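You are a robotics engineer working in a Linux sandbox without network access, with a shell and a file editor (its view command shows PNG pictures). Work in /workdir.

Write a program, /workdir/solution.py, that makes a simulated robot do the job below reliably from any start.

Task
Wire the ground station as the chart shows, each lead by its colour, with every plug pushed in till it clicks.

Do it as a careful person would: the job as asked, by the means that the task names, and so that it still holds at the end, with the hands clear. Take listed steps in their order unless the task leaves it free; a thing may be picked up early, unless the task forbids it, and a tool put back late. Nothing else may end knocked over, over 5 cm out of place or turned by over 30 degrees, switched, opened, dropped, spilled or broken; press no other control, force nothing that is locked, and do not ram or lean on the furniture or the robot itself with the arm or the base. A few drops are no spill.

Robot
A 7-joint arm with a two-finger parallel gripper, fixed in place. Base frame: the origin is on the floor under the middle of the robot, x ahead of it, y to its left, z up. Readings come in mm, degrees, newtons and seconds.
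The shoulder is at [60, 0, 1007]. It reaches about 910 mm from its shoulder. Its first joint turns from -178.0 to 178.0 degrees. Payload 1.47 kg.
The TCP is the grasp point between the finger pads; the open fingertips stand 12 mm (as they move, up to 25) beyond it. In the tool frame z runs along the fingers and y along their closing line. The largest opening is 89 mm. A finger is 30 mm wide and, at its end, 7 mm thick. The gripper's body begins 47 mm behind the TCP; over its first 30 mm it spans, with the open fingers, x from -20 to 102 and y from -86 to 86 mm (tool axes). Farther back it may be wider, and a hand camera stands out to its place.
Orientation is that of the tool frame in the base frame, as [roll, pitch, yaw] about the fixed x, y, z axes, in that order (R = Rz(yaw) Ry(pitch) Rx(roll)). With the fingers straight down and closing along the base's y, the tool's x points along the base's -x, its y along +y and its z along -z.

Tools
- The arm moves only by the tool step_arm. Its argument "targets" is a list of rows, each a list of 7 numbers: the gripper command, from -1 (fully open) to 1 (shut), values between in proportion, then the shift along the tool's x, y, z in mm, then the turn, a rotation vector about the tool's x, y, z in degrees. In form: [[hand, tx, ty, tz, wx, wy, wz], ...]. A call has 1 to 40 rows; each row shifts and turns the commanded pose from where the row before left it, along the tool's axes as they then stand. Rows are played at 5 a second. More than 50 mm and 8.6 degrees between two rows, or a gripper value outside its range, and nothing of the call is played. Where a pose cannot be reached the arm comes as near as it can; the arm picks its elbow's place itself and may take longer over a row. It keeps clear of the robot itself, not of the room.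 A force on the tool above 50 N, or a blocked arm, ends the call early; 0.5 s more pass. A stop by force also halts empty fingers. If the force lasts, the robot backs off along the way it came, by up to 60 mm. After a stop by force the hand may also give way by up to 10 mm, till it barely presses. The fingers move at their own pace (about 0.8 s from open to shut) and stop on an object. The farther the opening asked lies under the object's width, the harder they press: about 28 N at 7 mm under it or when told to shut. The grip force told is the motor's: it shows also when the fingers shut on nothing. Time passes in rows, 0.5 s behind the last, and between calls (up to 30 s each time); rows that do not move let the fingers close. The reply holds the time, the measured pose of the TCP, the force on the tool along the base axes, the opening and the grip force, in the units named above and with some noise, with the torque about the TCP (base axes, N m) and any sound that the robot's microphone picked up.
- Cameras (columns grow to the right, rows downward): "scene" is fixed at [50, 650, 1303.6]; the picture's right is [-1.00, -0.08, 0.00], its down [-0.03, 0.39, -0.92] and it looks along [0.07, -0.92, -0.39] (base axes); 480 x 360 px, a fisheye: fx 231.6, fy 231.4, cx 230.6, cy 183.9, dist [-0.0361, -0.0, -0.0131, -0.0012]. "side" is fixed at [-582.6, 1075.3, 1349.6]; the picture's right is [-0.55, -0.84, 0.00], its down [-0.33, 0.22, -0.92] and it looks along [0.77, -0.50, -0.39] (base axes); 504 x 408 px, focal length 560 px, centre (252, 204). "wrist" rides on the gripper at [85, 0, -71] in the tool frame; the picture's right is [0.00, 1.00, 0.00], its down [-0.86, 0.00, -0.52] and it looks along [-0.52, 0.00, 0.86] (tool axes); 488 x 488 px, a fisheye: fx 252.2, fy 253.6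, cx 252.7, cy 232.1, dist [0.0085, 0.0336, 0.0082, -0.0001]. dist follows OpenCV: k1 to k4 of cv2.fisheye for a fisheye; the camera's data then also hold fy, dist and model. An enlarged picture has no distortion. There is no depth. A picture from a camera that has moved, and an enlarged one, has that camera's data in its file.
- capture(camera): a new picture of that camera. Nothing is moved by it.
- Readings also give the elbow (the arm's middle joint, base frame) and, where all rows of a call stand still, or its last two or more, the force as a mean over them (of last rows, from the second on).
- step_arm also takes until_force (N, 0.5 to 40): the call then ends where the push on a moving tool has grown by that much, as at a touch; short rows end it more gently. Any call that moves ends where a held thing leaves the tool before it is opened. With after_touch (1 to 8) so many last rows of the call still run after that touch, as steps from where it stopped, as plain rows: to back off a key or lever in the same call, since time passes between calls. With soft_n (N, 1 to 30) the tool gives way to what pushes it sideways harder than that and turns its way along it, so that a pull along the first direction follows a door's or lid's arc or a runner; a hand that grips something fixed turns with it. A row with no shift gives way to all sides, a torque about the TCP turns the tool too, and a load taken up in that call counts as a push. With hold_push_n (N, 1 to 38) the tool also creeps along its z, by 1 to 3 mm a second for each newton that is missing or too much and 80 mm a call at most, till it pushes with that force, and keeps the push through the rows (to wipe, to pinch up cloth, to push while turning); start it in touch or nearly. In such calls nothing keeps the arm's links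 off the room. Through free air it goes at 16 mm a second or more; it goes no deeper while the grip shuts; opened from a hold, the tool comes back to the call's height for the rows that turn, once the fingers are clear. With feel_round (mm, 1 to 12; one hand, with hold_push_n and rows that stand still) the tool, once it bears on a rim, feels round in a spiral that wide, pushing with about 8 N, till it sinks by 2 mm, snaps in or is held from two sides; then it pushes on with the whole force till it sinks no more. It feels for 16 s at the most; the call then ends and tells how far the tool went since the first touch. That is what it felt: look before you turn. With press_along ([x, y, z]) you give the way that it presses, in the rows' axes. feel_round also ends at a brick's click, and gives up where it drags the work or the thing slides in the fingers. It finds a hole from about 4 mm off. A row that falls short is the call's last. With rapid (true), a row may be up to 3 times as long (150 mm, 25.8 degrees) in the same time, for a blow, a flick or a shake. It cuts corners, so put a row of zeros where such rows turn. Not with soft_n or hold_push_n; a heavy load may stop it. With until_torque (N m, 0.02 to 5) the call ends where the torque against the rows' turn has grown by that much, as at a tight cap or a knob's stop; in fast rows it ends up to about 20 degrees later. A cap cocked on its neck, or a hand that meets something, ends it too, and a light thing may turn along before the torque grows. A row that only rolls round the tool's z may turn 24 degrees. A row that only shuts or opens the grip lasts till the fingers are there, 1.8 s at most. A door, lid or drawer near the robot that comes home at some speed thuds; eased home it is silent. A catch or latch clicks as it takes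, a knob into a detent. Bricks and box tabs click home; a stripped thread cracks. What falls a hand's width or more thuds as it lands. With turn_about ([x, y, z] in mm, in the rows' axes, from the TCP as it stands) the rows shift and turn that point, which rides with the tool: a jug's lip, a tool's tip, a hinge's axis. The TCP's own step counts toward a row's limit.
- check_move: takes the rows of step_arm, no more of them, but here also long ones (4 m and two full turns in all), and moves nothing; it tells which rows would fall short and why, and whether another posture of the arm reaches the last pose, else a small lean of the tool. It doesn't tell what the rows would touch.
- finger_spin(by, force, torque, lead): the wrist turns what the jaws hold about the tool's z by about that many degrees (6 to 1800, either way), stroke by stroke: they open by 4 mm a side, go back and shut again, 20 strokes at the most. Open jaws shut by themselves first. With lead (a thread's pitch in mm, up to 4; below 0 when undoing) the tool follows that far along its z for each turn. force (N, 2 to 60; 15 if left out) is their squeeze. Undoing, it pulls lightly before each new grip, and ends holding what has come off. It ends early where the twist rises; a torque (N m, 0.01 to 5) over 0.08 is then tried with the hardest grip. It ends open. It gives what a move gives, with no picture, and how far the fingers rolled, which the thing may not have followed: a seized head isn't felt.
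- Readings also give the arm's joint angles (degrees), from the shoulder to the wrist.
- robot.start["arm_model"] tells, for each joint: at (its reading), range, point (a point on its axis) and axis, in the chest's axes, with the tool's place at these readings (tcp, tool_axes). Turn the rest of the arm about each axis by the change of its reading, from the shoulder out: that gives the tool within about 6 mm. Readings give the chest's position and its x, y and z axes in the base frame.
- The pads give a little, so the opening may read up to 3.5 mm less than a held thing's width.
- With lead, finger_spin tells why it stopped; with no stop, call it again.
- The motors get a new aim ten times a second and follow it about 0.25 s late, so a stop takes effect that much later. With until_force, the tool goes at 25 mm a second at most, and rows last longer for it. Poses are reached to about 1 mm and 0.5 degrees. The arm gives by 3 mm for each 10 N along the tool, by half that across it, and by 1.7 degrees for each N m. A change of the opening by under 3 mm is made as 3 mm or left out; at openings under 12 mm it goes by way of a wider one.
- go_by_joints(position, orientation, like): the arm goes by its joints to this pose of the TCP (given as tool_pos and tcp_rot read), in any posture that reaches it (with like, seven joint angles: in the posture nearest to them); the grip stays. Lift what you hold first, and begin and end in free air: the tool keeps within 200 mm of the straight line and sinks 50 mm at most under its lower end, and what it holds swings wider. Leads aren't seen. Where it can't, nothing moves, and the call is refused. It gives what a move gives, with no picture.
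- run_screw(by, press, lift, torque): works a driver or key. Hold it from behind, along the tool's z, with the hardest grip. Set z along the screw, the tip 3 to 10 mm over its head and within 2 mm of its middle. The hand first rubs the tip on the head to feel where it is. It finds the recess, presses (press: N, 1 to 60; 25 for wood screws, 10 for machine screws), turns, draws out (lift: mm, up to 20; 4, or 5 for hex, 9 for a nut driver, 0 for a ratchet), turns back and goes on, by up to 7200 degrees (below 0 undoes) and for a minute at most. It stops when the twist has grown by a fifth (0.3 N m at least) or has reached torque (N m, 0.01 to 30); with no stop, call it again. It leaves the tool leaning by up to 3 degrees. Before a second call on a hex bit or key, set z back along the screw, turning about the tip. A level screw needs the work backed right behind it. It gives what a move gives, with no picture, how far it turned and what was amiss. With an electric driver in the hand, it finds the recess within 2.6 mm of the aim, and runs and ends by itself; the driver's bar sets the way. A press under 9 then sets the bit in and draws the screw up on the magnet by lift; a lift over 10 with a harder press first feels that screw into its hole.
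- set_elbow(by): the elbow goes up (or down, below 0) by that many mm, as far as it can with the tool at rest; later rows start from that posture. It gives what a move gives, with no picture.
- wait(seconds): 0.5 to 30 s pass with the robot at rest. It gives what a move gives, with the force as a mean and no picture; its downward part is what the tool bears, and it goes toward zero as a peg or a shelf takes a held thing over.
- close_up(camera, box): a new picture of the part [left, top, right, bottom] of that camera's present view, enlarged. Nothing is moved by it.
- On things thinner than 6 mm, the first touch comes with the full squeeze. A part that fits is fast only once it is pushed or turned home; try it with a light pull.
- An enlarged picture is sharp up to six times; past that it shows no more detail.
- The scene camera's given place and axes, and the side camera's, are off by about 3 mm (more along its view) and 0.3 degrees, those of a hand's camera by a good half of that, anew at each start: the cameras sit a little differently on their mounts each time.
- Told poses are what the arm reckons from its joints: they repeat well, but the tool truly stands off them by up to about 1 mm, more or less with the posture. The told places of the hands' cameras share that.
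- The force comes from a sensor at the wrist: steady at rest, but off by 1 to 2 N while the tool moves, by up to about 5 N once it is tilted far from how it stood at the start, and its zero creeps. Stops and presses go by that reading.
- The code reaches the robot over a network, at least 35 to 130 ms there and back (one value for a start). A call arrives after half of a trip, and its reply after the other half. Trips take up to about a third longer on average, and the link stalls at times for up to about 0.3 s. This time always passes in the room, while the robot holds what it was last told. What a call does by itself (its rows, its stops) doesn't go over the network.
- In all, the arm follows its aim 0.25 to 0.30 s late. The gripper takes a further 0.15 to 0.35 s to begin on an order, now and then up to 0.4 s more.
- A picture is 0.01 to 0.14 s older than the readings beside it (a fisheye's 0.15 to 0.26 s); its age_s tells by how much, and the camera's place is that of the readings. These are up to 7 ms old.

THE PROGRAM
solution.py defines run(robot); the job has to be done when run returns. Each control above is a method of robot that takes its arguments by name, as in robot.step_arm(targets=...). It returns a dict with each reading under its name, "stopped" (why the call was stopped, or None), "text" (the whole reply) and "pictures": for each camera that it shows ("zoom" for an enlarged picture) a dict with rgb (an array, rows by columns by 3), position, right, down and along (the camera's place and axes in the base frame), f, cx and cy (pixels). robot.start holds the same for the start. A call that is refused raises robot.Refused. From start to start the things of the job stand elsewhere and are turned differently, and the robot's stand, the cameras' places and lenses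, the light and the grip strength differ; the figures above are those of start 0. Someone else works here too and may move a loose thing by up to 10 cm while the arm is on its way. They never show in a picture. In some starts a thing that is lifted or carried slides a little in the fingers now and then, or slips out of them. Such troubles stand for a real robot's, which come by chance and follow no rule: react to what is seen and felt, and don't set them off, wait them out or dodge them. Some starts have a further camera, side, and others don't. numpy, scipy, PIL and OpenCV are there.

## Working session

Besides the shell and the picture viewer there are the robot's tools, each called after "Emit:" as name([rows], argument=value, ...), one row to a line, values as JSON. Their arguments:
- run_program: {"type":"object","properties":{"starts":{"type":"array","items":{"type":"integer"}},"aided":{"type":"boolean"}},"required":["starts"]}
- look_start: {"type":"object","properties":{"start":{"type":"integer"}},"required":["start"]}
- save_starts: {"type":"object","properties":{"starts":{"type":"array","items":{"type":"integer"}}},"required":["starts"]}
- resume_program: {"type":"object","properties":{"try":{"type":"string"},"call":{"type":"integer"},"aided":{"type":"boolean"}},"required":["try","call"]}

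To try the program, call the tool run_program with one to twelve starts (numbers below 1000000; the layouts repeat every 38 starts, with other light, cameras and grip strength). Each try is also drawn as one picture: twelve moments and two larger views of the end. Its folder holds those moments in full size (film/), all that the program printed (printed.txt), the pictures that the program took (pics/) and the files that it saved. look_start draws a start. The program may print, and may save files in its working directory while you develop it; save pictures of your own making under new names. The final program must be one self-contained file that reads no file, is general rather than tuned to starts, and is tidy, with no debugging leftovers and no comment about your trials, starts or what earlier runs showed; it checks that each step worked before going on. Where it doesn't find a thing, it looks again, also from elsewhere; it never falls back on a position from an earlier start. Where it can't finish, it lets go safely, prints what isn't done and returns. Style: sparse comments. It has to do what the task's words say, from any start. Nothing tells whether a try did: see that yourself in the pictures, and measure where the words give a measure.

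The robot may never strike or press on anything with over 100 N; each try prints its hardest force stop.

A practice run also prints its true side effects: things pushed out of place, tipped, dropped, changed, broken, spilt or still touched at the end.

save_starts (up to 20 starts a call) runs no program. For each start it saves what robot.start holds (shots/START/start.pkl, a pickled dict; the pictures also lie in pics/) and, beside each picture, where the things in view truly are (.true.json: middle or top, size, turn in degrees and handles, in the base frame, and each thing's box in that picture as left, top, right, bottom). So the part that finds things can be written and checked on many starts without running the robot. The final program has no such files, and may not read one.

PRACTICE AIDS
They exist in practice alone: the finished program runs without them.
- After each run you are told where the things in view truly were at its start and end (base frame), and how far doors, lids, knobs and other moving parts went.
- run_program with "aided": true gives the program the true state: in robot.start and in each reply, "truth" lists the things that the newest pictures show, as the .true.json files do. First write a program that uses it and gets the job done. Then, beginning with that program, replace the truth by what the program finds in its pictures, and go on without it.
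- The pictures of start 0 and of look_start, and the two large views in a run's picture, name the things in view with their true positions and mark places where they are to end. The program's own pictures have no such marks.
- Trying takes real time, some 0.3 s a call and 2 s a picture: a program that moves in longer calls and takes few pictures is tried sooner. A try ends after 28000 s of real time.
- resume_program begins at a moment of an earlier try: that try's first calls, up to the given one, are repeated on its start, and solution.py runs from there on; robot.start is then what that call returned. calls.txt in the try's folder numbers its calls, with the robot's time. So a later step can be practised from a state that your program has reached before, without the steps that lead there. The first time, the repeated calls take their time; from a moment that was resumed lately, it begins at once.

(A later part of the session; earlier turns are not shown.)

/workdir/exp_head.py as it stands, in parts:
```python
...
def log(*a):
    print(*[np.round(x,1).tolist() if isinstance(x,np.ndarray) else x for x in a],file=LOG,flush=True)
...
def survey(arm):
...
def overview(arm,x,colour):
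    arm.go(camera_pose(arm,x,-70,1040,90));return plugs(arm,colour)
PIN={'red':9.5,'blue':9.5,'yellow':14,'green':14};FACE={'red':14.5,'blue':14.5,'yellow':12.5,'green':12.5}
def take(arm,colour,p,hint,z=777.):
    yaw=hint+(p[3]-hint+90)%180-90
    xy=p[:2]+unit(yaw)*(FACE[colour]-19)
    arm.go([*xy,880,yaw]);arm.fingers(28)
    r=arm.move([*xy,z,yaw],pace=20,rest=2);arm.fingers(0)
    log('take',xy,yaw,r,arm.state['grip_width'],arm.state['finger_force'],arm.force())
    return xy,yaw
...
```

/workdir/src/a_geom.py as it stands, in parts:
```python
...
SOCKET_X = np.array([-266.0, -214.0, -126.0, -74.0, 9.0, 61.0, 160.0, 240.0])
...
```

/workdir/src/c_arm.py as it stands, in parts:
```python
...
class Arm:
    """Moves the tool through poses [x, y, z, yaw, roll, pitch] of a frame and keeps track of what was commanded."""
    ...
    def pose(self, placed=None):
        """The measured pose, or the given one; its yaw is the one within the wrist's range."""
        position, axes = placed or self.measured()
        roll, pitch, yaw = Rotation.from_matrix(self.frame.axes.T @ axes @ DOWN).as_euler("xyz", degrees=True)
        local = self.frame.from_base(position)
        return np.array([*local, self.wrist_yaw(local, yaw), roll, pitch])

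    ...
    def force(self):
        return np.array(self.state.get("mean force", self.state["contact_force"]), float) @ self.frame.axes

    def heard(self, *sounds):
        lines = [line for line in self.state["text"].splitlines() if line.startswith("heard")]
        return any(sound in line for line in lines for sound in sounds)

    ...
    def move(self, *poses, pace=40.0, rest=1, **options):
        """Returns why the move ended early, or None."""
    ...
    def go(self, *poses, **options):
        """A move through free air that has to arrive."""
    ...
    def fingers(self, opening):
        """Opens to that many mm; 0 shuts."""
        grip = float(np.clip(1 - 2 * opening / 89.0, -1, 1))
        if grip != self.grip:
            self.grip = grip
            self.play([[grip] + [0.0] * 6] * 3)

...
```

Emit:
run_program(starts=[0,29,37], aided=true)

```text
start 0: the program ran to its end; ended at 126 s after 76 calls; force stops 0; side effects: none; picture: runs/008_start0/film.png
truly, at the start (base frame, mm): red lead middle [167.0, 548.0, 754.0]; red plug middle [86.0, 639.0, 756.0], turned 40.0 degrees; red plug middle [244.0, 453.0, 756.0], turned -140.0 degrees; yellow lead middle [321.0, 479.0, 753.0]; yellow plug middle [178.0, 646.0, 756.0], turned 41.0 degrees; yellow plug middle [467.0, 316.0, 756.0], turned -139.0 degrees; green lead middle [622.0, 164.0, 755.0]; green plug middle [563.0, 273.0, 757.0], turned 28.0 degrees; green plug middle [698.0, 65.0, 757.0], turned -140.0 degrees; blue lead middle [563.0, 227.0, 753.0]; blue plug middle [376.0, 365.0, 756.0], turned 53.0 degrees; ground station middle [577.0, 473.0, 848.0], turned -45.0 degrees
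truly, at the end (base frame, mm): red lead middle [323.0, 494.0, 781.0]; red plug middle [348.0, 569.0, 789.0], turned -52.0 degrees; red plug middle [403.0, 500.0, 790.0], turned -52.0 degrees; yellow lead middle [321.0, 479.0, 753.0]; yellow plug middle [178.0, 646.0, 756.0], turned 41.0 degrees; yellow plug middle [467.0, 316.0, 756.0], turned -139.0 degrees; green lead middle [622.0, 164.0, 755.0]; green plug middle [563.0, 273.0, 757.0], turned 28.0 degrees; green plug middle [698.0, 65.0, 757.0], turned -140.0 degrees; blue lead middle [563.0, 227.0, 753.0]; blue plug middle [376.0, 365.0, 756.0], turned 53.0 degrees; ground station middle [602.0, 497.0, 848.0], turned -52.0 degrees
truly, parts that move: yellow mailer right inner wall turns from 90 (shut) to 0 (open) degrees: -0 at the start, -0 to -0 on the way, -0 at the end

start 29: the program ran to its end; ended at 138 s after 76 calls; force stops 0; side effects: none; picture: runs/008_start29/film.png
truly, at the start (base frame, mm): red lead middle [361.0, 152.0, 754.0]; red plug middle [358.0, 274.0, 756.0], turned 0.0 degrees; red plug middle [359.0, 30.0, 756.0], turned -180.0 degrees; yellow lead middle [407.0, 78.0, 753.0]; yellow plug middle [417.0, 297.0, 756.0], turned -2.0 degrees; yellow plug middle [402.0, -142.0, 756.0], turned 178.0 degrees; green lead middle [405.0, -379.0, 754.0]; green plug middle [409.0, -255.0, 756.0], turned 0.0 degrees; green plug middle [407.0, -504.0, 756.0], turned 180.0 degrees; blue lead middle [333.0, -276.0, 753.0]; blue plug middle [332.0, -44.0, 756.0], turned -1.0 degrees; blue plug middle [327.0, -509.0, 756.0], turned 179.0 degrees; controller box middle [497.0, 490.0, 759.0], turned -82.0 degrees; ground station middle [600.0, -109.0, 848.0],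 turned -87.0 degrees
truly, at the end (base frame, mm): red lead middle [427.0, 77.0, 782.0]; red plug middle [496.0, 116.0, 789.0], turned -93.0 degrees; red plug middle [491.0, 28.0, 790.0], turned -93.0 degrees; yellow lead middle [407.0, 78.0, 753.0]; yellow plug middle [417.0, 297.0, 756.0], turned -2.0 degrees; yellow plug middle [402.0, -142.0, 756.0], turned 178.0 degrees; green lead middle [405.0, -379.0, 754.0]; green plug middle [409.0, -255.0, 756.0], turned 0.0 degrees; green plug middle [407.0, -504.0, 756.0], turned 180.0 degrees; blue lead middle [333.0, -276.0, 753.0]; blue plug middle [332.0, -44.0, 756.0], turned -1.0 degrees; blue plug middle [327.0, -509.0, 756.0], turned 179.0 degrees; ground station middle [637.0, -107.0, 848.0], turned -94.0 degrees

start 37: the program ran to its end; ended at 131 s after 76 calls; force stops 0; side effects: none; picture: runs/008_start37/film.png
truly, at the start (base frame, mm): red lead middle [394.0, 246.0, 754.0]; red plug middle [396.0, 368.0, 756.0], turned -3.0 degrees; red plug middle [385.0, 124.0, 756.0], turned 177.0 degrees; yellow lead middle [434.0, 137.0, 753.0]; yellow plug middle [446.0, 356.0, 756.0], turned -2.0 degrees; yellow plug middle [428.0, -83.0, 756.0], turned 178.0 degrees; green lead middle [455.0, -350.0, 754.0]; green plug middle [458.0, -225.0, 756.0], turned 0.0 degrees; green plug middle [458.0, -475.0, 756.0], turned 180.0 degrees; blue lead middle [407.0, -201.0, 753.0]; blue plug middle [403.0, 32.0, 756.0], turned 0.0 degrees; blue plug middle [405.0, -433.0, 756.0], turned -180.0 degrees; ground station middle [658.0, -80.0, 848.0], turned -84.0 degrees
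truly, at the end (base frame, mm): red lead middle [478.0, 100.0, 780.0]; red plug middle [544.0, 141.0, 789.0], turned -91.0 degrees; red plug middle [543.0, 53.0, 790.0], turned -91.0 degrees; yellow lead middle [434.0, 137.0, 753.0]; yellow plug middle [446.0, 356.0, 756.0], turned -2.0 degrees; yellow plug middle [428.0, -83.0, 756.0], turned 178.0 degrees; green lead middle [455.0, -350.0, 754.0]; green plug middle [458.0, -225.0, 756.0], turned 0.0 degrees; green plug middle [458.0, -475.0, 756.0], turned 180.0 degrees; blue lead middle [407.0, -201.0, 753.0]; blue plug middle [403.0, 32.0, 756.0], turned 0.0 degrees; blue plug middle [405.0, -433.0, 756.0], turned -180.0 degrees; ground station middle [694.0, -76.0, 848.0], turned -91.0 degrees
```

```bash
cd /workdir; for s in 0 29 37; do cat runs/008_start$s/log.txt; done
```

```text
frame [477.6, 374.1, -0.1] -44.65990080608324 (17, np.float64(0.23963656060605681)) [-34.1, -559.6, 1007.1]
red [-464.7, -86.8, 756.1, 174.7, 90.0] [-221.6, -108.1, 756.1, -5.3, 90.0]
take [-226.1, -107.7] -5.340099193916757 None 12.7 28.0 [0.2, 0.0, 0.1]
z811 [-461.2, -86.2, 757.1, 173.7, 87.0] [-221.6, -108.1, 790.1, -4.3, 90.0]
z 860 [-464.0, -84.7, 761.1, 176.7, 68.0] [-234.9, -90.3, 840.1, 0.7, 90.0]
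z 910 [-437.8, -85.6, 766.1, 177.7, 50.0] [-235.6, -89.6, 889.1, 0.7, 90.0]
z 960 [-384.8, -86.6, 773.1, 177.7, 22.0] [-234.9, -90.3, 940.1, 0.7, 90.0]
z 1010 [-319.1, -87.7, 797.1, 177.7, 3.0] [-234.9, -90.3, 989.1, 0.7, 90.0]
lay -230 960 [-333.2, -87.6, 773.1, 178.7, 17.0] [-225.0, -90.4, 940.1, 0.7, 90.0]
lay -190 920 [-332.5, -86.9, 773.1, 178.7, 16.0] [-184.7, -89.9, 900.1, 0.7, 90.0]
lay -130 870 [-349.5, -86.8, 761.1, 177.7, 67.0] [-124.6, -89.6, 850.1, -0.3, 90.0]
lay -70 811 [-305.6, -85.7, 757.1, 177.7, 89.0] [-65.2, -89.9, 791.1, -0.3, 90.0]
turn 0.33 [-316.2, -87.7, 757.1, 164.7, 90.0] [-316.2, -87.7, 756.1, 164.7, 90.0] [-84.2, -69.3, 791.1, 29.7, 90.0]
turn 0.66 [-314.8, -90.6, 757.1, 160.7, 90.0] [-104.6, -50.1, 791.1, 59.7, 90.0]
turn 1 [-303.6, -97.7, 757.1, 160.7, 90.0] [-126.4, -30.9, 791.1, 89.7, 90.0]
 push1 [-126.2, -24.5, 810.6, 89.6, -0.1, 0.3] [0.1, 0.7, -0.6] stopped in row 6: the force on the tool  False
 feel [-128.5, -10.6, 810.8, 88.8, -1.2, 5.4] [0.5, -16.2, 2.7] stopped in row 10: it sank and bears again, or is held from two sides; the commanded pose is now the measured one True 61.6
red [-300.0, -98.4, 757.1, 165.7, 90.0] [-127.7, -8.2, 790.1, 89.7, 91.0]
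wait [-300.0, -98.4, 757.1, 165.7, 90.0] [-127.7, -8.2, 790.1, 89.7, 91.0]
wait [-300.0, -98.4, 757.1, 165.7, 90.0] [-127.7, -8.2, 790.1, 89.7, 91.0]
wait [-300.0, -98.4, 757.1, 165.7, 90.0] [-127.7, -8.2, 790.1, 89.7, 91.0]
take [-295.7, -99.5] 165.65990080608321 None 13.6 27.6 [0.1, 0.1, 0.1]
 push1 [-214.6, -20.3, 809.6, 90.2, -0.1, 0.2] [0.4, -5.7, 1.3] None False
 feel [-229.2, 46.5, 808.8, 83.3, 1.5, 4.6] [-2.4, -21.0, 2.3] stopped in row 10: it sank and bears again, or is held from two sides; the commanded pose is now the measured one True 120.8
red [-229.2, 47.5, 789.1, 82.7, 94.0] [-141.5, 37.1, 790.1, 82.7, 91.0]
frame [459.7, -116.9, -0.0] -86.60695885854427 (17, np.float64(0.10143488534984162)) [-140.3, -392.1, 1007.0]
red [-396.2, -78.4, 756.0, 176.6, 90.0] [-152.6, -91.9, 756.0, -3.4, 90.0]
take [-157.1, -91.6] -3.3930411414557398 None 12.7 27.9 [0.2, 0.2, 0.1]
z811 [-394.2, -78.6, 757.0, 175.6, 87.0] [-152.6, -91.9, 791.0, -2.4, 90.0]
z 860 [-464.1, -75.4, 761.0, 172.6, 68.0] [-235.6, -90.0, 839.0, 0.6, 90.0]
z 910 [-437.2, -78.0, 766.0, 175.6, 50.0] [-234.6, -90.0, 889.0, 0.6, 90.0]
z 960 [-385.5, -84.1, 773.0, 177.6, 21.0] [-235.7, -91.0, 940.0, 0.6, 90.0]
z 1010 [-319.6, -88.0, 798.0, 177.6, 3.0] [-318.6, -88.0, 798.0, 177.6, 3.0] [-235.6, -90.0, 990.0, 0.6, 90.0]
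lay -230 960 [-333.7, -88.2, 773.0, 178.6, 16.0] [-225.6, -90.6, 940.0, 0.6, 90.0]
lay -190 920 [-332.6, -87.2, 773.0, 178.6, 15.0] [-185.5, -89.9, 900.0, 0.6, 90.0]
lay -130 870 [-350.6, -87.1, 761.0, 177.6, 67.0] [-126.4, -90.4, 850.0, 0.6, 90.0]
lay -70 811 [-305.5, -86.8, 757.0, 177.6, 89.0] [-65.3, -90.0, 791.0, 0.6, 90.0]
turn 0.33 [-316.6, -88.2, 756.0, 165.6, 91.0] [-84.2, -70.9, 791.0, 29.6, 90.0]
turn 0.66 [-315.8, -91.2, 757.0, 161.6, 90.0] [-105.0, -49.6, 791.0, 59.6, 90.0]
turn 1 [-303.2, -98.0, 757.0, 160.6, 90.0] [-125.9, -31.3, 790.0, 89.6, 90.0]
 push1 [-125.7, -27.0, 809.3, 90.2, 0.0, 0.0] [0.2, -1.3, -0.3] stopped in row 6: the force on the tool  False
 feel [-130.5, -0.7, 810.0, 88.2, -0.6, 3.4] [0.8, -13.4, 2.3] stopped in row 10: it sank and bears again, or is held from two sides; the commanded pose is now the measured one True 70.5
red [-300.3, -100.1, 757.0, 166.6, 90.0] [-130.1, -0.0, 790.0, 88.6, 91.0]
wait [-300.3, -100.1, 757.0, 166.6, 90.0] [-130.1, -0.0, 790.0, 88.6, 91.0]
wait [-300.3, -100.1, 757.0, 166.6, 90.0] [-130.1, -0.0, 790.0, 88.6, 91.0]
wait [-300.3, -100.1, 757.0, 166.6, 90.0] [-130.1, -0.0, 790.0, 88.6, 91.0]
take [-295.9, -101.2] 166.60695885854426 None 13.5 27.6 [0.1, 0.4, -0.2]
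 push1 [-213.8, -18.5, 810.0, 90.2, 0.2, 0.4] [0.0, -0.0, -0.1] None False
 feel [-229.5, 49.1, 810.0, 83.5, 2.4, 3.2] [-2.4, -16.2, 1.9] stopped in row 10: it sank and bears again, or is held from two sides; the commanded pose is now the measured one True 132.7
red [-230.3, 50.0, 789.0, 83.6, 92.0] [-142.8, 39.8, 790.0, 83.6, 91.0]
frame [518.3, -92.8, -0.3] -84.44629544612106 (16, np.float64(0.09009479717534345)) [-136.7, -447.2, 1007.3]
red [-470.4, -77.1, 756.3, 171.4, 90.0] [-228.6, -111.7, 756.3, -8.6, 90.0]
take [-233.1, -111.0] -8.553704553879015 None 12.8 27.5 [0.4, 0.1, -0.3]
z811 [-467.3, -76.4, 757.3, 171.4, 87.0] [-228.5, -110.7, 791.3, -7.6, 90.0]
z 860 [-464.2, -74.7, 761.3, 173.4, 68.0] [-235.5, -88.9, 840.3, 0.4, 90.0]
z 910 [-437.3, -77.3, 767.3, 175.4, 50.0] [-234.5, -89.0, 890.3, 0.4, 90.0]
z 960 [-384.5, -82.5, 773.3, 177.4, 22.0] [-234.5, -89.0, 940.3, 0.4, 90.0]
z 1010 [-318.7, -86.9, 798.3, 177.4, 3.0] [-317.7, -87.0, 798.3, 177.4, 3.0] [-235.4, -87.9, 990.3, 0.4, 90.0]
lay -230 960 [-332.7, -86.5, 773.3, 177.4, 16.0] [-225.4, -88.9, 940.3, 0.4, 90.0]
lay -190 920 [-332.6, -85.5, 773.3, 177.4, 15.0] [-185.2, -88.8, 900.3, 0.4, 90.0]
lay -130 870 [-349.6, -84.9, 761.3, 177.4, 67.0] [-124.9, -88.6, 850.3, 0.4, 90.0]
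lay -70 811 [-305.3, -84.1, 757.3, 178.4, 89.0] [-65.6, -88.4, 791.3, 0.4, 90.0]
turn 0.33 [-315.7, -87.2, 756.3, 165.4, 91.0] [-83.8, -68.5, 791.3, 29.4, 90.0]
turn 0.66 [-314.9, -89.2, 757.3, 161.4, 90.0] [-103.9, -48.5, 791.3, 59.4, 90.0]
turn 1 [-303.5, -96.4, 757.3, 160.4, 90.0] [-126.1, -28.2, 791.3, 90.4, 90.0]
 push1 [-126.0, -25.7, 811.2, 89.8, -0.2, -0.1] [1.8, 3.5, -1.9] stopped in row 5: the force on the tool  False
 feel [-130.5, 0.1, 810.9, 87.8, 0.9, 3.4] [-0.3, -16.0, 2.1] stopped in row 10: it sank and bears again, or is held from two sides; the commanded pose is now the measured one True 65.2
red [-300.6, -97.7, 757.3, 166.4, 90.0] [-130.3, 0.3, 790.3, 88.4, 91.0]
wait [-300.6, -97.7, 757.3, 166.4, 90.0] [-130.3, 0.3, 790.3, 88.4, 91.0]
wait [-300.6, -97.7, 757.3, 166.4, 90.0] [-130.3, 0.3, 790.3, 88.4, 91.0]
wait [-300.6, -97.7, 757.3, 166.4, 90.0] [-130.3, 0.3, 790.3, 88.4, 91.0]
take [-296.2, -98.7] 166.44629544612104 None 13.9 28.4 [-0.2, -0.0, -0.2]
 push1 [-213.6, -18.3, 809.6, 90.1, -0.0, 0.1] [0.3, -0.5, -0.2] None False
 feel [-229.7, 47.7, 805.7, 83.8, 2.0, 4.2] [-1.7, -16.4, 1.4] stopped in row 10: it sank and bears again, or is held from two sides; the commanded pose is now the measured one True 126.5
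red [-230.2, 48.2, 789.3, 83.4, 94.0] [-142.7, 38.7, 790.3, 83.4, 91.0]
```

View /workdir/runs/008_start29/film.png

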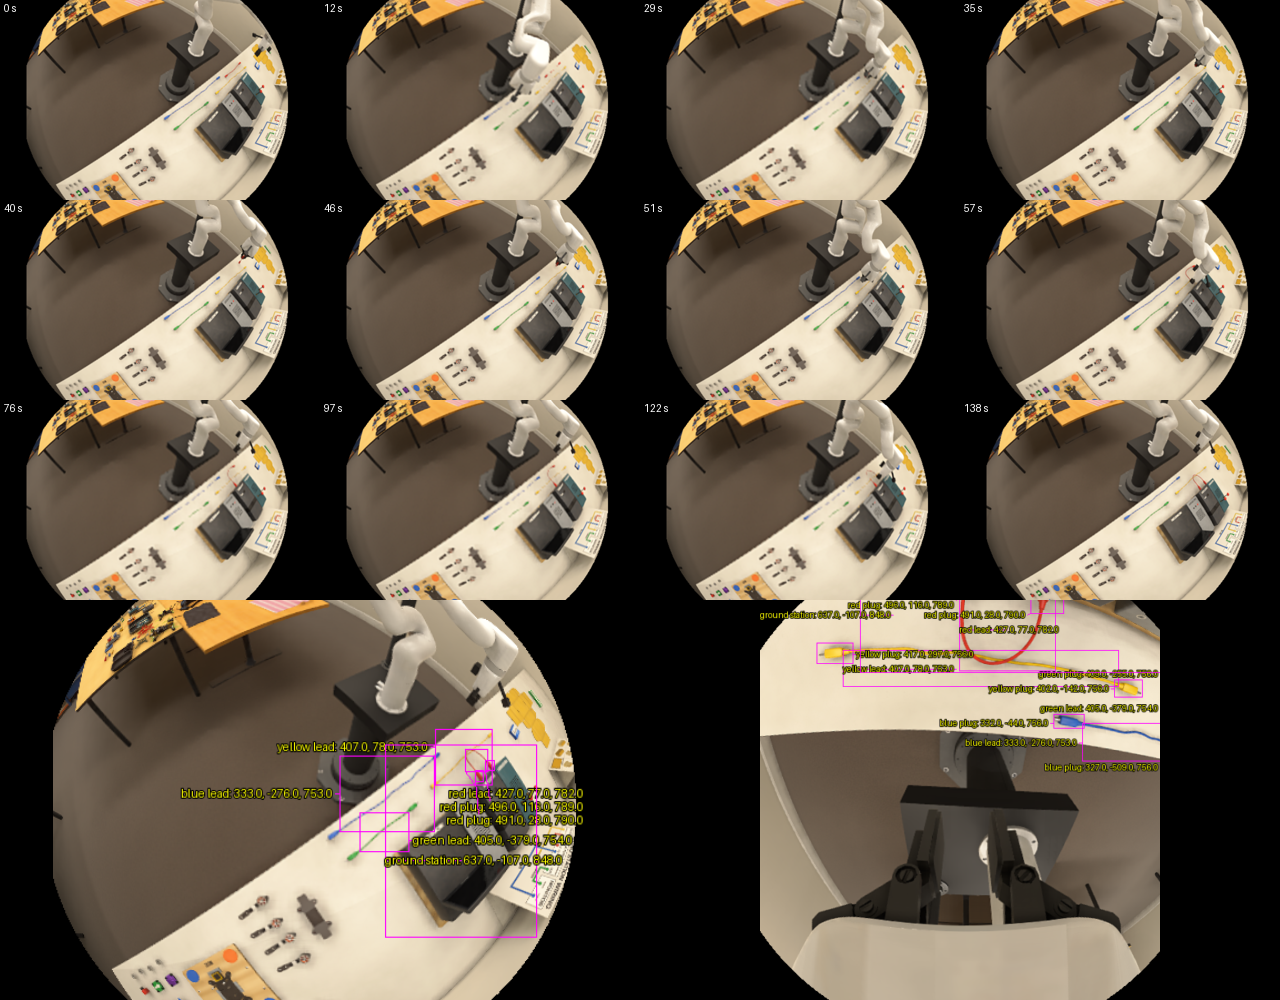

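```bash
cd /workdir; cat > e2.py <<'EOF'

def insert(arm,colour,k,z):
    x=SOCKET_X[k];touch=-19-PIN[colour]
    arm.go([x,touch-3,z,90],rest=3);f0=arm.force();prof=[]
    for y in np.arange(touch-1,-9,1.5):
        arm.move([x,y,z,90],rest=2);f=arm.force()-f0;p=arm.pose()
        prof.append(f'{y+19:.0f}/{p[1]+19:.1f}:{-f[1]:.1f}'+(f'({f[0]:.0f},{f[2]:.0f})' if np.hypot(f[0],f[2])>2.5 else '')+('SNAP' if arm.heard('snap') else ''))
        if -f[1]>14 or arm.heard('snap'): break
    log(' ins',colour,k,np.round(p[[0,2]]-[x,z],1),' '.join(prof))
    arm.fingers(24);arm.move([x,-24,880,90])
def run(robot):
    arm=Arm(robot);survey(arm)
    n=0
    for c,side,k1,k2,X in (('red',1,2,1,-330),('green',-1,5,6,270),('yellow',1,4,0,-200),('blue',-1,3,7,150)):
        P=overview(arm,X,c);log(c,*P)
        yaw0=90-90*side
        p=P[-1] if side>0 else P[0]
        if p[1]>-55: log('too near');continue
        z=780 if c in('red','blue') else 776.5
        xy,yaw=take(arm,c,p,yaw0,z)
        arm.go([*xy,811,yaw],pace=20)
        x=SOCKET_X[k1]
        if c in('red','green'): arm.go([xy[0],-80,811,yaw0],[x+side*56,-80,811,yaw0],pace=20)
        else: arm.go([x,-90,811,yaw0],pace=20)
        arm.go([x,-42,z+33.5,90],pace=20)
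        insert(arm,c,k1,z+33.5)
        P=overview(arm,SOCKET_X[k2]-side*50,c);log(c,*P)
        p=P[0] if side>0 else P[-1]
        if p[1]>-55 and abs(p[0])<340: log('too near');continue
        z=780 if c in('green','yellow') else 776.5
        xy,yaw=take(arm,c,p,180-yaw0,z)
        arm.go([*xy,815,yaw],pace=20)
        arm.go([xy[0],-80,815,yaw],[SOCKET_X[k2],-50,z+33.5,90],pace=20);insert(arm,c,k2,z+33.5)
        P=overview(arm,SOCKET_X[k2],c);log(c,*P)
EOF
cat src/a_geom.py src/b_station.py src/c_arm.py src/d_calib.py exp_head.py e2.py > solution.py
```

```text
(no output)
```

Emit:
run_program(starts=[29,37,27,75], aided=true)

```text
start 29: the program ran to its end; ended at 309 s after 193 calls; force stops 2, the hardest at 61 N; side effects: none; picture: runs/009_start29/film.png
truly, at the start (base frame, mm): red lead middle [361.0, 152.0, 754.0]; red plug middle [358.0, 274.0, 756.0], turned 0.0 degrees; red plug middle [359.0, 30.0, 756.0], turned -180.0 degrees; yellow lead middle [407.0, 78.0, 753.0]; yellow plug middle [417.0, 297.0, 756.0], turned -2.0 degrees; yellow plug middle [402.0, -142.0, 756.0], turned 178.0 degrees; green lead middle [405.0, -379.0, 754.0]; green plug middle [409.0, -255.0, 756.0], turned 0.0 degrees; green plug middle [407.0, -504.0, 756.0], turned 180.0 degrees; blue lead middle [333.0, -276.0, 753.0]; blue plug middle [332.0, -44.0, 756.0], turned -1.0 degrees; blue plug middle [327.0, -509.0, 756.0], turned 179.0 degrees; controller box middle [497.0, 490.0, 759.0], turned -82.0 degrees; ground station middle [600.0, -109.0, 848.0], turned -87.0 degrees
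truly, at the end (base frame, mm): red lead middle [364.0, 48.0, 782.0]; red plug middle [427.0, 96.0, 788.0], turned -88.0 degrees; red plug middle [433.0, 7.0, 790.0], turned -86.0 degrees; yellow lead middle [352.0, 13.0, 763.0]; yellow plug middle [430.0, 148.0, 790.0], turned -86.0 degrees; yellow plug middle [439.0, -167.0, 757.0], turned -138.0 degrees; green lead middle [369.0, -238.0, 769.0]; green plug middle [400.0, -147.0, 757.0], turned -44.0 degrees; green plug middle [452.0, -278.0, 790.0], turned -87.0 degrees; blue lead middle [353.0, -213.0, 764.0]; blue plug middle [435.0, -49.0, 783.0], turned -75.0 degrees; blue plug middle [455.0, -358.0, 790.0], turned -87.0 degrees; top plate middle [477.0, -685.0, 767.0], turned -94.0 degrees; ground station middle [600.0, -109.0, 848.0], turned -87.0 degrees
truly, parts that move: yellow mailer right inner wall turns from 90 (shut) to 0 (open) degrees: -0 at the start, -0 to -0 on the way, -0 at the end; yellow mailer right wall top turns from 90 (shut) to 0 (open) degrees: -0 at the start, -0 to -0 on the way, -0 at the end

start 37: the program ran to its end; ended at 306 s after 195 calls; force stops 0; side effects: none; picture: runs/009_start37/film.png
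truly, at the start (base frame, mm): red lead middle [394.0, 246.0, 754.0]; red plug middle [396.0, 368.0, 756.0], turned -3.0 degrees; red plug middle [385.0, 124.0, 756.0], turned 177.0 degrees; yellow lead middle [434.0, 137.0, 753.0]; yellow plug middle [446.0, 356.0, 756.0], turned -2.0 degrees; yellow plug middle [428.0, -83.0, 756.0], turned 178.0 degrees; green lead middle [455.0, -350.0, 754.0]; green plug middle [458.0, -225.0, 756.0], turned 0.0 degrees; green plug middle [458.0, -475.0, 756.0], turned 180.0 degrees; blue lead middle [407.0, -201.0, 753.0]; blue plug middle [403.0, 32.0, 756.0], turned 0.0 degrees; blue plug middle [405.0, -433.0, 756.0], turned -180.0 degrees; ground station middle [658.0, -80.0, 848.0], turned -84.0 degrees
truly, at the end (base frame, mm): red lead middle [495.0, 10.0, 788.0]; red plug middle [490.0, 124.0, 762.0], turned -35.0 degrees; red plug middle [484.0, -99.0, 764.0], turned -155.0 degrees; yellow lead middle [398.0, 26.0, 769.0]; yellow plug middle [475.0, 169.0, 790.0], turned -83.0 degrees; yellow plug middle [502.0, -103.0, 790.0], turned -86.0 degrees; green lead middle [445.0, -212.0, 785.0]; green plug middle [507.0, -156.0, 790.0], turned -84.0 degrees; green plug middle [517.0, -254.0, 790.0], turned -84.0 degrees; blue lead middle [411.0, -166.0, 761.0]; blue plug middle [496.0, -21.0, 790.0], turned -85.0 degrees; blue plug middle [520.0, -329.0, 757.0], turned -115.0 degrees; top plate middle [527.0, -635.0, 767.0], turned -94.0 degrees; ground station middle [658.0, -80.0, 848.0], turned -84.0 degrees; motor arm middle [414.0, -759.0, 767.0], turned 94.0 degrees
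truly, parts that move: yellow mailer right inner wall turns from 90 (shut) to 0 (open) degrees: -0 at the start, -0 to -0 on the way, -0 at the end

start 27: the program crashed; ended at 270 s after 170 calls; force stops 0; side effects: none; picture: runs/009_start27/film.png
truly, at the start (base frame, mm): red lead middle [129.0, 370.0, 754.0]; red plug middle [27.0, 438.0, 756.0], turned 55.0 degrees; red plug middle [227.0, 297.0, 756.0], turned -125.0 degrees; yellow lead middle [254.0, 338.0, 753.0]; yellow plug middle [121.0, 513.0, 756.0], turned 38.0 degrees; yellow plug middle [391.0, 167.0, 756.0], turned -142.0 degrees; green lead middle [587.0, -17.0, 754.0]; green plug middle [485.0, 54.0, 756.0], turned 56.0 degrees; green plug middle [692.0, -84.0, 756.0], turned -124.0 degrees; blue lead middle [464.0, 38.0, 753.0]; blue plug middle [302.0, 204.0, 756.0], turned 44.0 degrees; blue plug middle [622.0, -133.0, 756.0], turned -136.0 degrees; ground station middle [527.0, 334.0, 848.0], turned -50.0 degrees
truly, at the end (base frame, mm): red lead middle [276.0, 326.0, 754.0]; red plug middle [203.0, 424.0, 756.0], turned 29.0 degrees; red plug middle [362.0, 240.0, 757.0], turned -129.0 degrees; yellow lead middle [280.0, 300.0, 797.0]; yellow plug middle [238.0, 438.0, 790.0], turned -49.0 degrees; yellow plug middle [412.0, 225.0, 791.0], turned -49.0 degrees; green lead middle [420.0, 95.0, 770.0]; green plug middle [447.0, 185.0, 790.0], turned -49.0 degrees; green plug middle [504.0, 33.0, 758.0], turned -105.0 degrees; blue lead middle [403.0, 106.0, 762.0]; blue plug middle [360.0, 289.0, 790.0], turned -49.0 degrees; blue plug middle [558.0, -61.0, 757.0], turned -131.0 degrees; ground station middle [527.0, 334.0, 848.0], turned -50.0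 degrees
truly, parts that move: yellow mailer right inner wall turns from 90 (shut) to 0 (open) degrees: -0 at the start, -0 to -0 on the way, -0 at the end; yellow mailer right wall top turns from 90 (shut) to 0 (open) degrees: -0 at the start, -0 to -0 on the way, -0 at the end; yellow mailer right outer wall turns from 90 (shut) to 0 (open) degrees: -0 at the start, -0 to -0 on the way, -0 at the end
Traceback (most recent call last):
  File "solution.py", line 488, in run
    P=overview(arm,SOCKET_X[k2]-side*50,c);log(c,*P)
  File "solution.py", line 444, in overview
    arm.go(camera_pose(arm,x,-70,1040,90));return plugs(arm,colour)
    ~~~~~~^^^^^^^^^^^^^^^^^^^^^^^^^^^^^^^^
  File "solution.py", line 271, in go
    raise Trouble(f"the arm stopped on its way ({stopped})")
<run_path>.Trouble: the arm stopped on its way (stopped in row 4: the held thing left the tool; the commanded pose is now the measured one)

start 75: the program ran to its end; ended at 252 s after 156 calls; force stops 0; side effects: none; picture: runs/009_start75/film.png
truly, at the start (base frame, mm): red lead middle [394.0, 246.0, 754.0]; red plug middle [396.0, 368.0, 756.0], turned -3.0 degrees; red plug middle [385.0, 124.0, 756.0], turned 177.0 degrees; yellow lead middle [434.0, 137.0, 753.0]; yellow plug middle [446.0, 356.0, 756.0], turned -2.0 degrees; yellow plug middle [428.0, -83.0, 756.0], turned 178.0 degrees; green lead middle [455.0, -350.0, 754.0]; green plug middle [458.0, -225.0, 756.0], turned 0.0 degrees; green plug middle [458.0, -475.0, 756.0], turned 180.0 degrees; blue lead middle [407.0, -201.0, 753.0]; blue plug middle [403.0, 32.0, 756.0], turned 0.0 degrees; blue plug middle [405.0, -433.0, 756.0], turned -180.0 degrees
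truly, at the end (base frame, mm): red lead middle [411.0, 86.0, 756.0]; red plug middle [419.0, 203.0, 757.0], turned -17.0 degrees; red plug middle [457.0, -24.0, 757.0], turned -144.0 degrees; yellow lead middle [427.0, 36.0, 756.0]; yellow plug middle [474.0, -173.0, 757.0], turned -157.0 degrees; green lead middle [445.0, -197.0, 754.0]; green plug middle [470.0, -87.0, 757.0], turned -31.0 degrees; green plug middle [510.0, -287.0, 756.0], turned -124.0 degrees; blue lead middle [425.0, -189.0, 764.0]; blue plug middle [478.0, 16.0, 759.0], turned -40.0 degrees; blue plug middle [526.0, -333.0, 790.0], turned -85.0 degrees; top plate middle [527.0, -635.0, 767.0], turned -94.0 degrees; ground station middle [658.0, -80.0, 848.0], turned -84.0 degrees; motor arm middle [414.0, -759.0, 767.0], turned 94.0 degrees
truly, parts that move: yellow mailer right inner wall turns from 90 (shut) to 0 (open) degrees: -0 at the start, -0 to -0 on the way, -0 at the end
```

```bash
cd /workdir; for s in 29 37 27 75; do cat runs/009_start$s/log.txt | sed 's/np.float64//; s/\([0-9]\.[0-9]\)[0-9]*/\1/g'; done
```

```text
frame [459.7, -116.9, -0.0] -86.6 (17, (0.1)) [-140.4, -392.1, 1007.0]
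red [-396.3, -78.5, 756.0, 176.6, 90.0] [-152.6, -91.9, 756.0, -3.4, 90.0]
take [-157.1, -91.6] -3.3 None 12.7 27.9 [-0.1, 0.2, -0.3]
 ins red 2 [0.2, 0.2] -10/-10.0:1.8 -9/-9.4:4.8 -8/-9.2:6.3 -6/-7.9:9.9(1,4) -4/-7.4:8.8(2,2) -3/-6.9:11.4(2,5) -2/-6.1:13.3(2,6) 0/-5.7:15.3(1,7)
red [-301.0, -93.1, 757.0, 160.6, 90.0] [-126.3, -19.3, 790.0, 89.6, 90.0]
take [-296.7, -94.6] 160.6 None 14.0 27.1 [0.0, 0.1, -0.4]
 ins red 1 [0.1, -1.4] -10/-9.8:0.1 -9/-8.4:0.9 -8/-7.7:2.7 -6/-7.2:5.8 -4/-7.0:7.5 -3/-6.9:12.3(1,4) -2/-4.5:10.3(2,2) 0/-4.0:12.4(3,4) 2/-3.8:13.5(3,5) 3/-3.4:15.6(3,5)
red [-214.5, -20.1, 789.0, 89.6, 93.0] [-125.3, -19.4, 790.0, 90.6, 90.0]
green [134.8, -58.8, 756.0, 176.6, 90.0] [383.3, -75.5, 756.0, -3.4, 90.0]
take [141.3, -59.2] 176.6 None 0.0 0.2 [-5.7, -3.0, 24.6]
 ins green 5 [-0.3, -0.4] -15/-13.7:-0.0 -14/-12.3:-0.0 -12/-10.9:-0.1 -10/-9.6:0.0 -9/-7.7:-0.3 -8/-7.2:-0.1 -6/-5.1:-0.1 -4/-3.5:-0.1 -3/-2.0:0.2 -2/-0.5:-0.1 0/0.7:0.2 2/2.4:-0.0 3/3.7:0.0 4/3.9:3.0 6/3.9:5.8 8/4.1:8.4(-0,3) 9/4.2:12.1(-1,4)
green [133.8, -58.7, 757.0, 176.6, 90.0] [383.3, -75.5, 757.0, -3.4, 90.0]
take [376.8, -75.1] -3.3 None 12.7 27.9 [-0.2, 0.2, -0.4]
 ins green 6 [-0.3, 0.6] -15/-14.8:0.4 -14/-13.0:0.4 -12/-11.7:1.6 -10/-11.0:3.2 -9/-10.4:4.9 -8/-9.8:6.8(-1,3) -6/-7.0:5.1 -4/-6.4:7.0(-1,3) -3/-6.1:8.4(-1,3) -2/-5.7:10.5(-1,4) 0/-5.2:12.2(-2,5) 2/-4.5:14.5(-2,6)
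green [51.9, -54.9, 757.0, 115.6, 90.0] [159.4, -16.2, 790.0, 88.6, 90.0]
yellow [-415.7, -18.2, 756.0, 174.6, 90.0] [21.6, -59.1, 757.0, -5.4, 90.0]
take [15.1, -58.5] -5.3 stopped in row 8: the force on the tool passed its limit at 61 N (the readings are from after the stop); the commanded pose is now the measured one 12.7 28.2 [-0.0, 0.4, -0.4]
 ins yellow 4 [0.2, -1.9] -15/-14.7:0.4 -14/-14.2:2.9 -12/-13.9:5.6 -10/-13.9:7.8 -9/-13.8:10.6(1,3) -8/-13.8:12.1(0,4) -6/-13.6:16.9(1,5)
yellow [-354.6, -34.8, 757.0, 161.6, 90.0] [48.7, -23.7, 757.0, 39.6, 84.0]
take [-348.5, -36.9] 161.6 None 12.7 27.9 [-0.0, 0.4, -0.3]
 ins yellow 0 [0.2, 0.2] -15/-14.7:0.4 -14/-13.1:0.4 -12/-12.2:1.9 -10/-10.2:2.0 -9/-9.4:3.2 -8/-7.0:3.0 -6/-6.2:2.8 -4/-5.3:4.3 -3/-4.5:5.9 -2/-3.8:7.3(1,3) 0/-2.2:7.2(2,3) 2/-0.4:7.4(1,3)SNAP
yellow [-266.2, -14.0, 790.0, 89.6, 90.0] [48.7, -23.7, 757.0, 38.6, 84.0]
blue [-80.4, -124.2, 756.0, 177.6, 90.0] [383.5, -155.7, 756.0, -4.4, 90.0]
take [-75.9, -124.4] 177.6 None 13.2 28.0 [0.2, 0.2, -0.1]
 ins blue 3 [-0.3, -0.8] -10/-9.1:-0.2 -9/-8.4:0.7 -8/-7.3:1.9 -6/-6.9:5.3 -4/-6.8:8.4(-0,4) -3/-6.7:11.6(-0,5) -2/-6.6:14.6(-0,7)
blue [-71.3, -21.6, 784.0, 95.6, 105.0] [312.6, -151.5, 757.0, 1.6, 90.0]
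take [308.2, -151.6] 1.6 None 12.7 27.8 [0.2, 0.2, -0.1]
 ins blue 7 [0.3, -0.1] -10/-9.8:0.7 -9/-8.7:2.8 -8/-7.9:4.2 -6/-7.8:5.9 -4/-7.8:8.3(-2,3) -3/-5.9:10.4(-3,4) -2/-5.8:11.0(-2,4) 0/-5.3:12.5(-3,5) 2/-4.8:14.5(-4,6)
blue [-69.3, -20.7, 783.0, 101.6, 108.0] [240.4, -19.0, 790.0, 89.6, 90.0]
frame [518.4, -92.5, -0.3] -84.4 (17, (0.1)) [-136.6, -447.2, 1007.3]
red [-470.2, -77.0, 756.3, 171.4, 90.0] [-228.4, -111.7, 756.3, -8.6, 90.0]
take [-232.9, -111.0] -8.5 None 12.8 28.0 [0.2, -0.4, -0.5]
 ins red 2 [0.6, 0.6] -10/-11.0:-0.3 -9/-9.3:-0.4 -8/-8.3:0.8 -6/-7.4:2.9 -4/-7.1:6.2 -3/-7.0:10.9(-1,5) -2/-6.9:14.3(-1,7)
red [-299.8, -91.6, 757.3, 155.4, 91.0] [-127.3, -22.1, 785.3, 86.4, 100.0]
take [-295.7, -93.5] 155.4 None 13.3 27.6 [-0.1, -0.3, -0.5]
 ins red 1 [0.6, -0.6] -10/-10.5:0.1 -9/-9.5:2.0 -8/-8.6:4.5 -6/-8.4:6.6 -4/-8.3:8.8 -3/-8.3:12.9(1,6) -2/-8.2:15.7(1,8)
red [-213.7, -22.7, 788.3, 89.4, 92.0] [-124.2, -21.4, 784.3, 93.4, 104.0]
green [126.0, -72.9, 756.3, 174.4, 90.0] [374.8, -97.2, 756.3, -5.6, 90.0]
take [132.5, -73.6] 174.4 None 12.8 27.2 [-0.2, -0.4, -0.1]
 ins green 5 [1.0, 0.1] -15/-15.6:0.0 -14/-14.4:-0.1 -12/-12.5:0.4 -10/-11.7:0.6 -9/-10.6:3.2 -8/-10.4:4.3 -6/-9.9:6.1(-0,3) -4/-9.1:8.1(-1,4) -3/-8.6:10.2(-2,5) -2/-5.7:8.0(-1,4) 0/-5.4:10.4(-2,5) 2/-5.3:11.6(-2,6) 3/-4.3:15.0(-3,8)
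green [62.1, -17.5, 790.3, 90.4, 89.0] [226.1, -107.8, 757.3, 12.4, 90.0]
take [219.7, -109.2] 12.4 None 13.6 27.7 [0.0, -0.2, -0.1]
 ins green 6 [0.8, -0.9] -15/-15.2:0.1 -14/-14.3:0.1 -12/-12.9:-0.1 -10/-11.3:0.4 -9/-10.2:1.7 -8/-9.5:4.5 -6/-9.0:6.3 -4/-8.7:8.0(-2,2) -3/-8.1:9.6(-2,3) -2/-5.0:6.6 0/-4.8:9.1(-2,2) 2/-4.6:11.6(-2,4) 3/-4.2:13.1(-3,4) 4/-3.5:15.4(-3,5)
green [62.1, -17.5, 790.3, 90.4, 89.0] [160.6, -17.0, 790.3, 90.4, 90.0]
yellow [-453.4, -28.4, 756.3, 172.4, 90.0] [-18.2, -89.0, 756.3, -7.6, 90.0]
take [-24.7, -88.1] -7.5 None 12.8 27.9 [-0.9, -0.3, 0.6]
 ins yellow 4 [0.6, -0.0] -15/-14.8:-0.1 -14/-13.6:-0.1 -12/-13.1:-0.3 -10/-10.8:0.7 -9/-10.2:2.2 -8/-9.3:4.4 -6/-8.8:7.2(-1,3) -4/-5.9:4.8 -3/-5.5:6.9(-2,3) -2/-4.9:9.3(-1,4) 0/-4.7:10.3(-1,4) 2/-3.9:12.7(-2,6) 3/-3.6:15.1(-2,7)
yellow [-359.4, -43.6, 757.3, 169.4, 91.0] [9.9, -16.4, 790.3, 90.4, 89.0]
take [-353.1, -44.8] 169.4 None 12.8 28.3 [-0.6, -0.6, 0.1]
 ins yellow 0 [0.3, -0.1] -15/-13.9:0.3 -14/-12.7:1.0 -12/-11.8:2.7 -10/-11.3:5.2 -9/-10.9:6.3 -8/-10.3:8.4 -6/-7.6:6.4 -4/-7.1:9.4(-1,4) -3/-6.6:11.3(-1,3) -2/-6.1:13.8(-1,6) 0/-5.5:16.5(-0,7)
yellow [-265.5, -17.6, 790.3, 90.4, 90.0] [9.8, -17.4, 790.3, 89.4, 89.0]
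blue [-135.1, -102.7, 756.3, 174.4, 90.0] [327.9, -145.9, 757.3, -5.6, 90.0]
take [-130.7, -103.1] 174.4 None 13.3 27.9 [-0.3, -0.7, 2.6]
 ins blue 3 [0.5, -0.4] -10/-9.7:-0.3 -9/-8.6:0.0 -8/-7.8:0.6 -6/-6.9:2.7 -4/-6.4:4.1 -3/-5.2:6.1 -2/-4.4:8.2(-1,4) 0/-4.0:9.2(-0,4) 2/-2.8:11.1(-1,5) 3/-1.1:11.0(-1,5) 4/0.2:11.8(-1,5)SNAP
blue [-74.3, -15.2, 790.3, 88.4, 90.0] [309.5, -149.1, 757.3, 2.4, 89.0]
take [305.0, -149.3] 2.4 None 13.3 28.3 [-0.5, -0.5, -0.1]
 ins blue 7 [1.0, -0.6] -10/-12.1:0.6 -9/-10.3:0.4 -8/-8.8:0.7 -6/-8.2:3.2 -4/-8.0:4.7 -3/-8.0:7.6(-1,2) -2/-7.9:10.8(-3,4) 0/-7.9:12.9(-4,5) 2/-7.8:15.2(-4,6)
blue [-73.3, -15.3, 790.3, 89.4, 90.0] [235.5, -21.3, 757.3, 59.4, 89.0]
frame [419.3, 242.5, -0.1] -50.0 (17, (0.2)) [-45.2, -431.1, 1007.1]
red [-401.9, -174.9, 756.1, -165.0, 90.0] [-165.4, -112.3, 756.1, 15.0, 90.0]
take [-169.7, -113.5] 15.0 None 12.9 27.5 [-0.1, 0.1, 0.1]
 ins red 2 [-0.7, -0.5] -10/-10.7:1.2 -9/-9.9:2.9 -8/-9.8:4.6 -6/-9.5:7.4 -4/-9.4:13.0(2,6) -3/-9.3:16.0(2,7)
red [-301.6, -137.7, 756.1, 174.0, 91.0] [-130.0, -21.9, 784.1, 83.0, 103.0]
take [-297.1, -138.2] 174.0 None 13.3 27.8 [-0.1, 0.0, 0.2]
 ins red 1 [-1.1, -1.0] -10/-10.3:0.0 -9/-8.7:0.2 -8/-7.1:0.1 -6/-5.8:0.8 -4/-5.7:4.1 -3/-5.5:7.3 -2/-5.5:9.3(2,3) 0/-5.5:13.3(3,6) 2/-5.4:15.8(3,8)
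red [-260.7, -45.4, 757.1, 123.0, 90.0] [-124.4, -21.4, 781.1, 98.0, 111.0]
green [186.6, -70.8, 756.1, -164.0, 90.0] [425.4, -0.9, 756.1, 16.0, 90.0]
take [192.9, -69.0] 196.0 None 12.9 27.9 [0.1, 0.2, -0.0]
 ins green 5 [0.6, -0.1] -15/-14.9:0.0 -14/-13.6:0.1 -12/-12.3:1.0 -10/-11.1:3.2 -9/-10.6:4.7 -8/-9.0:5.1 -6/-7.5:4.7 -4/-6.9:7.6 -3/-6.7:8.5(0,3) -2/-6.1:11.5(-0,5) 0/-5.5:13.9(-0,6) 2/-5.1:15.8(0,7)
green [60.4, -15.9, 789.1, 90.0, 92.0] [226.4, -79.4, 757.1, 26.0, 90.0]
take [220.6, -82.3] 26.0 None 13.3 27.8 [0.0, 0.2, 0.1]
 ins green 6 [0.6, -0.0] -15/-15.0:0.3 -14/-13.0:0.2 -12/-11.4:0.2 -10/-10.2:0.3 -9/-10.1:3.3 -8/-10.0:7.1(-0,3) -6/-9.9:8.8(1,4) -4/-9.9:11.5(0,5) -3/-9.8:14.4(-0,7)
green [60.4, -15.9, 789.1, 91.0, 92.0] [215.6, -69.0, 758.1, 35.0, 90.0]
yellow [-399.0, -54.7, 757.1, 178.0, 90.0] [39.6, -70.2, 757.1, -2.0, 90.0]
take [33.1, -70.0] -1.9 None 12.9 28.3 [-0.2, 0.1, -0.1]
 ins yellow 4 [0.5, -0.7] -15/-14.7:0.1 -14/-13.2:0.0 -12/-12.4:1.6 -10/-11.7:4.5 -9/-11.0:7.2(1,3) -8/-10.9:8.3(1,4) -6/-10.1:10.2(0,5) -4/-7.2:7.0(1,3) -3/-6.8:10.0(1,5) -2/-6.3:12.7(1,6) 0/-5.9:14.3(0,7)
yellow [-362.0, -55.7, 757.1, 169.0, 91.0] [8.7, -16.9, 790.1, 90.0, 90.0]
take [-355.6, -56.9] 169.0 None 12.9 27.6 [0.1, 0.3, -0.1]
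 ins yellow 0 [0.6, -0.6] -15/-14.6:0.0 -14/-12.7:0.1 -12/-11.2:0.0 -10/-9.6:0.4 -9/-9.1:1.3 -8/-8.0:3.4 -6/-7.0:4.5(3,0) -4/-5.1:4.2(3,1) -3/-3.7:4.3 -2/-3.1:6.2(3,2) 0/-2.5:8.1(3,2) 2/-2.0:9.2(3,3) 3/-1.2:11.3(4,5) 4/1.6:10.1(3,4)SNAP
yellow [-266.3, -13.3, 790.1, 90.0, 90.0] [8.7, -16.9, 790.1, 89.0, 90.0]
blue [-45.9, -114.6, 757.1, -176.0, 90.0] [417.9, -86.1, 757.1, 4.0, 90.0]
take [-41.4, -114.3] 184.0 None 12.9 27.9 [0.2, 0.2, 0.0]
 ins blue 3 [0.6, -0.5] -10/-9.5:0.3 -9/-8.3:0.5 -8/-7.1:1.4 -6/-6.4:3.2 -4/-5.9:5.3 -3/-4.3:5.9(1,2) -2/-3.3:8.2(2,3) 0/-2.8:9.9(1,4) 2/-1.6:10.6(1,4) 3/-0.4:11.2(1,5) 4/-0.0:12.8(1,6)SNAP
frame [520.9, -90.8, -0.3] -84.3 (9, (0.0)) [-135.5, -449.8, 1007.3]
red [-468.8, -79.3, 756.3, 171.4, 90.0] [-227.1, -114.2, 756.3, -8.6, 90.0]
take [-231.5, -113.5] -8.6 None 12.9 28.2 [0.0, 0.0, 0.2]
 ins red 2 [0.5, 0.4] -10/-12.1:3.7(2,2) -9/-11.7:6.2(2,2) -8/-11.6:8.9(3,4) -6/-11.7:12.4(3,5) -4/-11.6:15.8(3,7)
red [-306.6, -95.3, 757.3, 155.4, 91.0] [-127.8, -24.5, 783.3, 82.4, 105.0]
take [-302.5, -97.2] 155.3 None 13.3 28.3 [0.2, 0.1, -0.1]
 ins red 1 [-0.1, -0.7] -10/-11.2:3.1 -9/-10.8:6.3(2,3) -8/-10.8:7.9(2,3) -6/-10.7:10.8(2,5) -4/-10.7:13.8(2,7) -3/-10.6:16.9(3,8)
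red [-256.2, -42.0, 757.3, 112.4, 90.0] [-126.7, -23.6, 781.3, 87.4, 113.0]
green [127.4, -75.8, 756.3, 174.4, 90.0] [376.2, -100.3, 756.3, -5.6, 90.0]
take [133.8, -76.4] 174.3 None 12.9 27.9 [0.1, 0.1, -0.1]
 ins green 5 [-0.9, -0.8] -15/-14.9:2.3 -14/-14.9:5.0 -12/-14.9:7.1 -10/-14.9:9.8(-0,3) -9/-14.8:12.5(-1,4) -8/-14.8:14.7(-1,5)
green [33.0, -34.3, 756.3, 121.4, 89.0] [233.0, -115.3, 757.3, 13.4, 89.0]
take [226.7, -116.8] 13.3 None 12.9 27.8 [0.1, 0.2, -0.0]
 ins green 6 [-0.3, -0.8] -15/-17.3:3.2 -14/-17.2:6.6 -12/-17.1:8.8(-1,3) -10/-17.1:11.8(-2,4) -9/-16.9:14.9(-2,4)
green [-2.5, -47.9, 757.3, 138.4, 90.0] [191.2, -29.8, 756.3, 54.4, 89.0]
yellow [-452.0, -30.8, 757.3, 172.4, 90.0] [-16.9, -91.7, 757.3, -7.6, 90.0]
take [-23.3, -90.8] -7.6 None 12.9 27.9 [0.2, 0.2, 0.1]
 ins yellow 4 [-1.3, -1.7] -15/-18.6:3.2 -14/-18.5:5.9 -12/-18.4:8.7(-1,3) -10/-18.2:12.2(-0,3) -9/-18.1:15.2(-0,4)
yellow [-368.7, -42.0, 757.3, 168.4, 90.0] [63.3, -53.4, 757.3, 17.4, 85.0]
take [-362.3, -43.3] 168.3 None 12.9 28.1 [0.1, 0.2, -0.2]
 ins yellow 0 [-1.9, -0.9] -15/-14.7:1.0 -14/-14.6:5.7 -12/-14.5:8.3 -10/-14.5:10.7(1,3) -9/-14.4:13.0(0,4) -8/-14.3:16.3(1,5)
yellow [-331.6, -42.6, 758.3, 138.4, 79.0] [77.2, -54.7, 757.3, 17.4, 85.0]
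blue [-131.9, -106.5, 756.3, 176.4, 91.0] [331.2, -149.1, 757.3, -5.6, 90.0]
take [-127.4, -106.8] 176.3 None 12.9 27.8 [0.6, 0.3, 2.0]
 ins blue 3 [-1.2, -0.3] -10/-10.8:2.8 -9/-10.6:5.5 -8/-10.6:9.2(-0,4) -6/-10.5:11.5(-1,4) -4/-10.4:16.1(0,7)
blue [-108.5, -32.4, 759.3, 134.4, 80.0] [313.6, -154.4, 757.3, 2.4, 90.0]
take [309.1, -154.6] 2.3 None 12.9 28.3 [0.1, 0.2, -0.1]
 ins blue 7 [1.7, 0.7] -10/-12.7:2.9 -9/-12.0:4.1 -8/-11.5:5.2 -6/-10.1:4.9 -4/-9.7:6.8 -3/-8.8:8.3(-0,3) -2/-8.6:9.7(-0,4) 0/-8.0:12.3(-1,5) 2/-5.0:10.1(-1,4)SNAP
blue [-110.5, -32.2, 759.3, 134.4, 80.0] [241.5, -18.7, 790.3, 89.4, 90.0]
```

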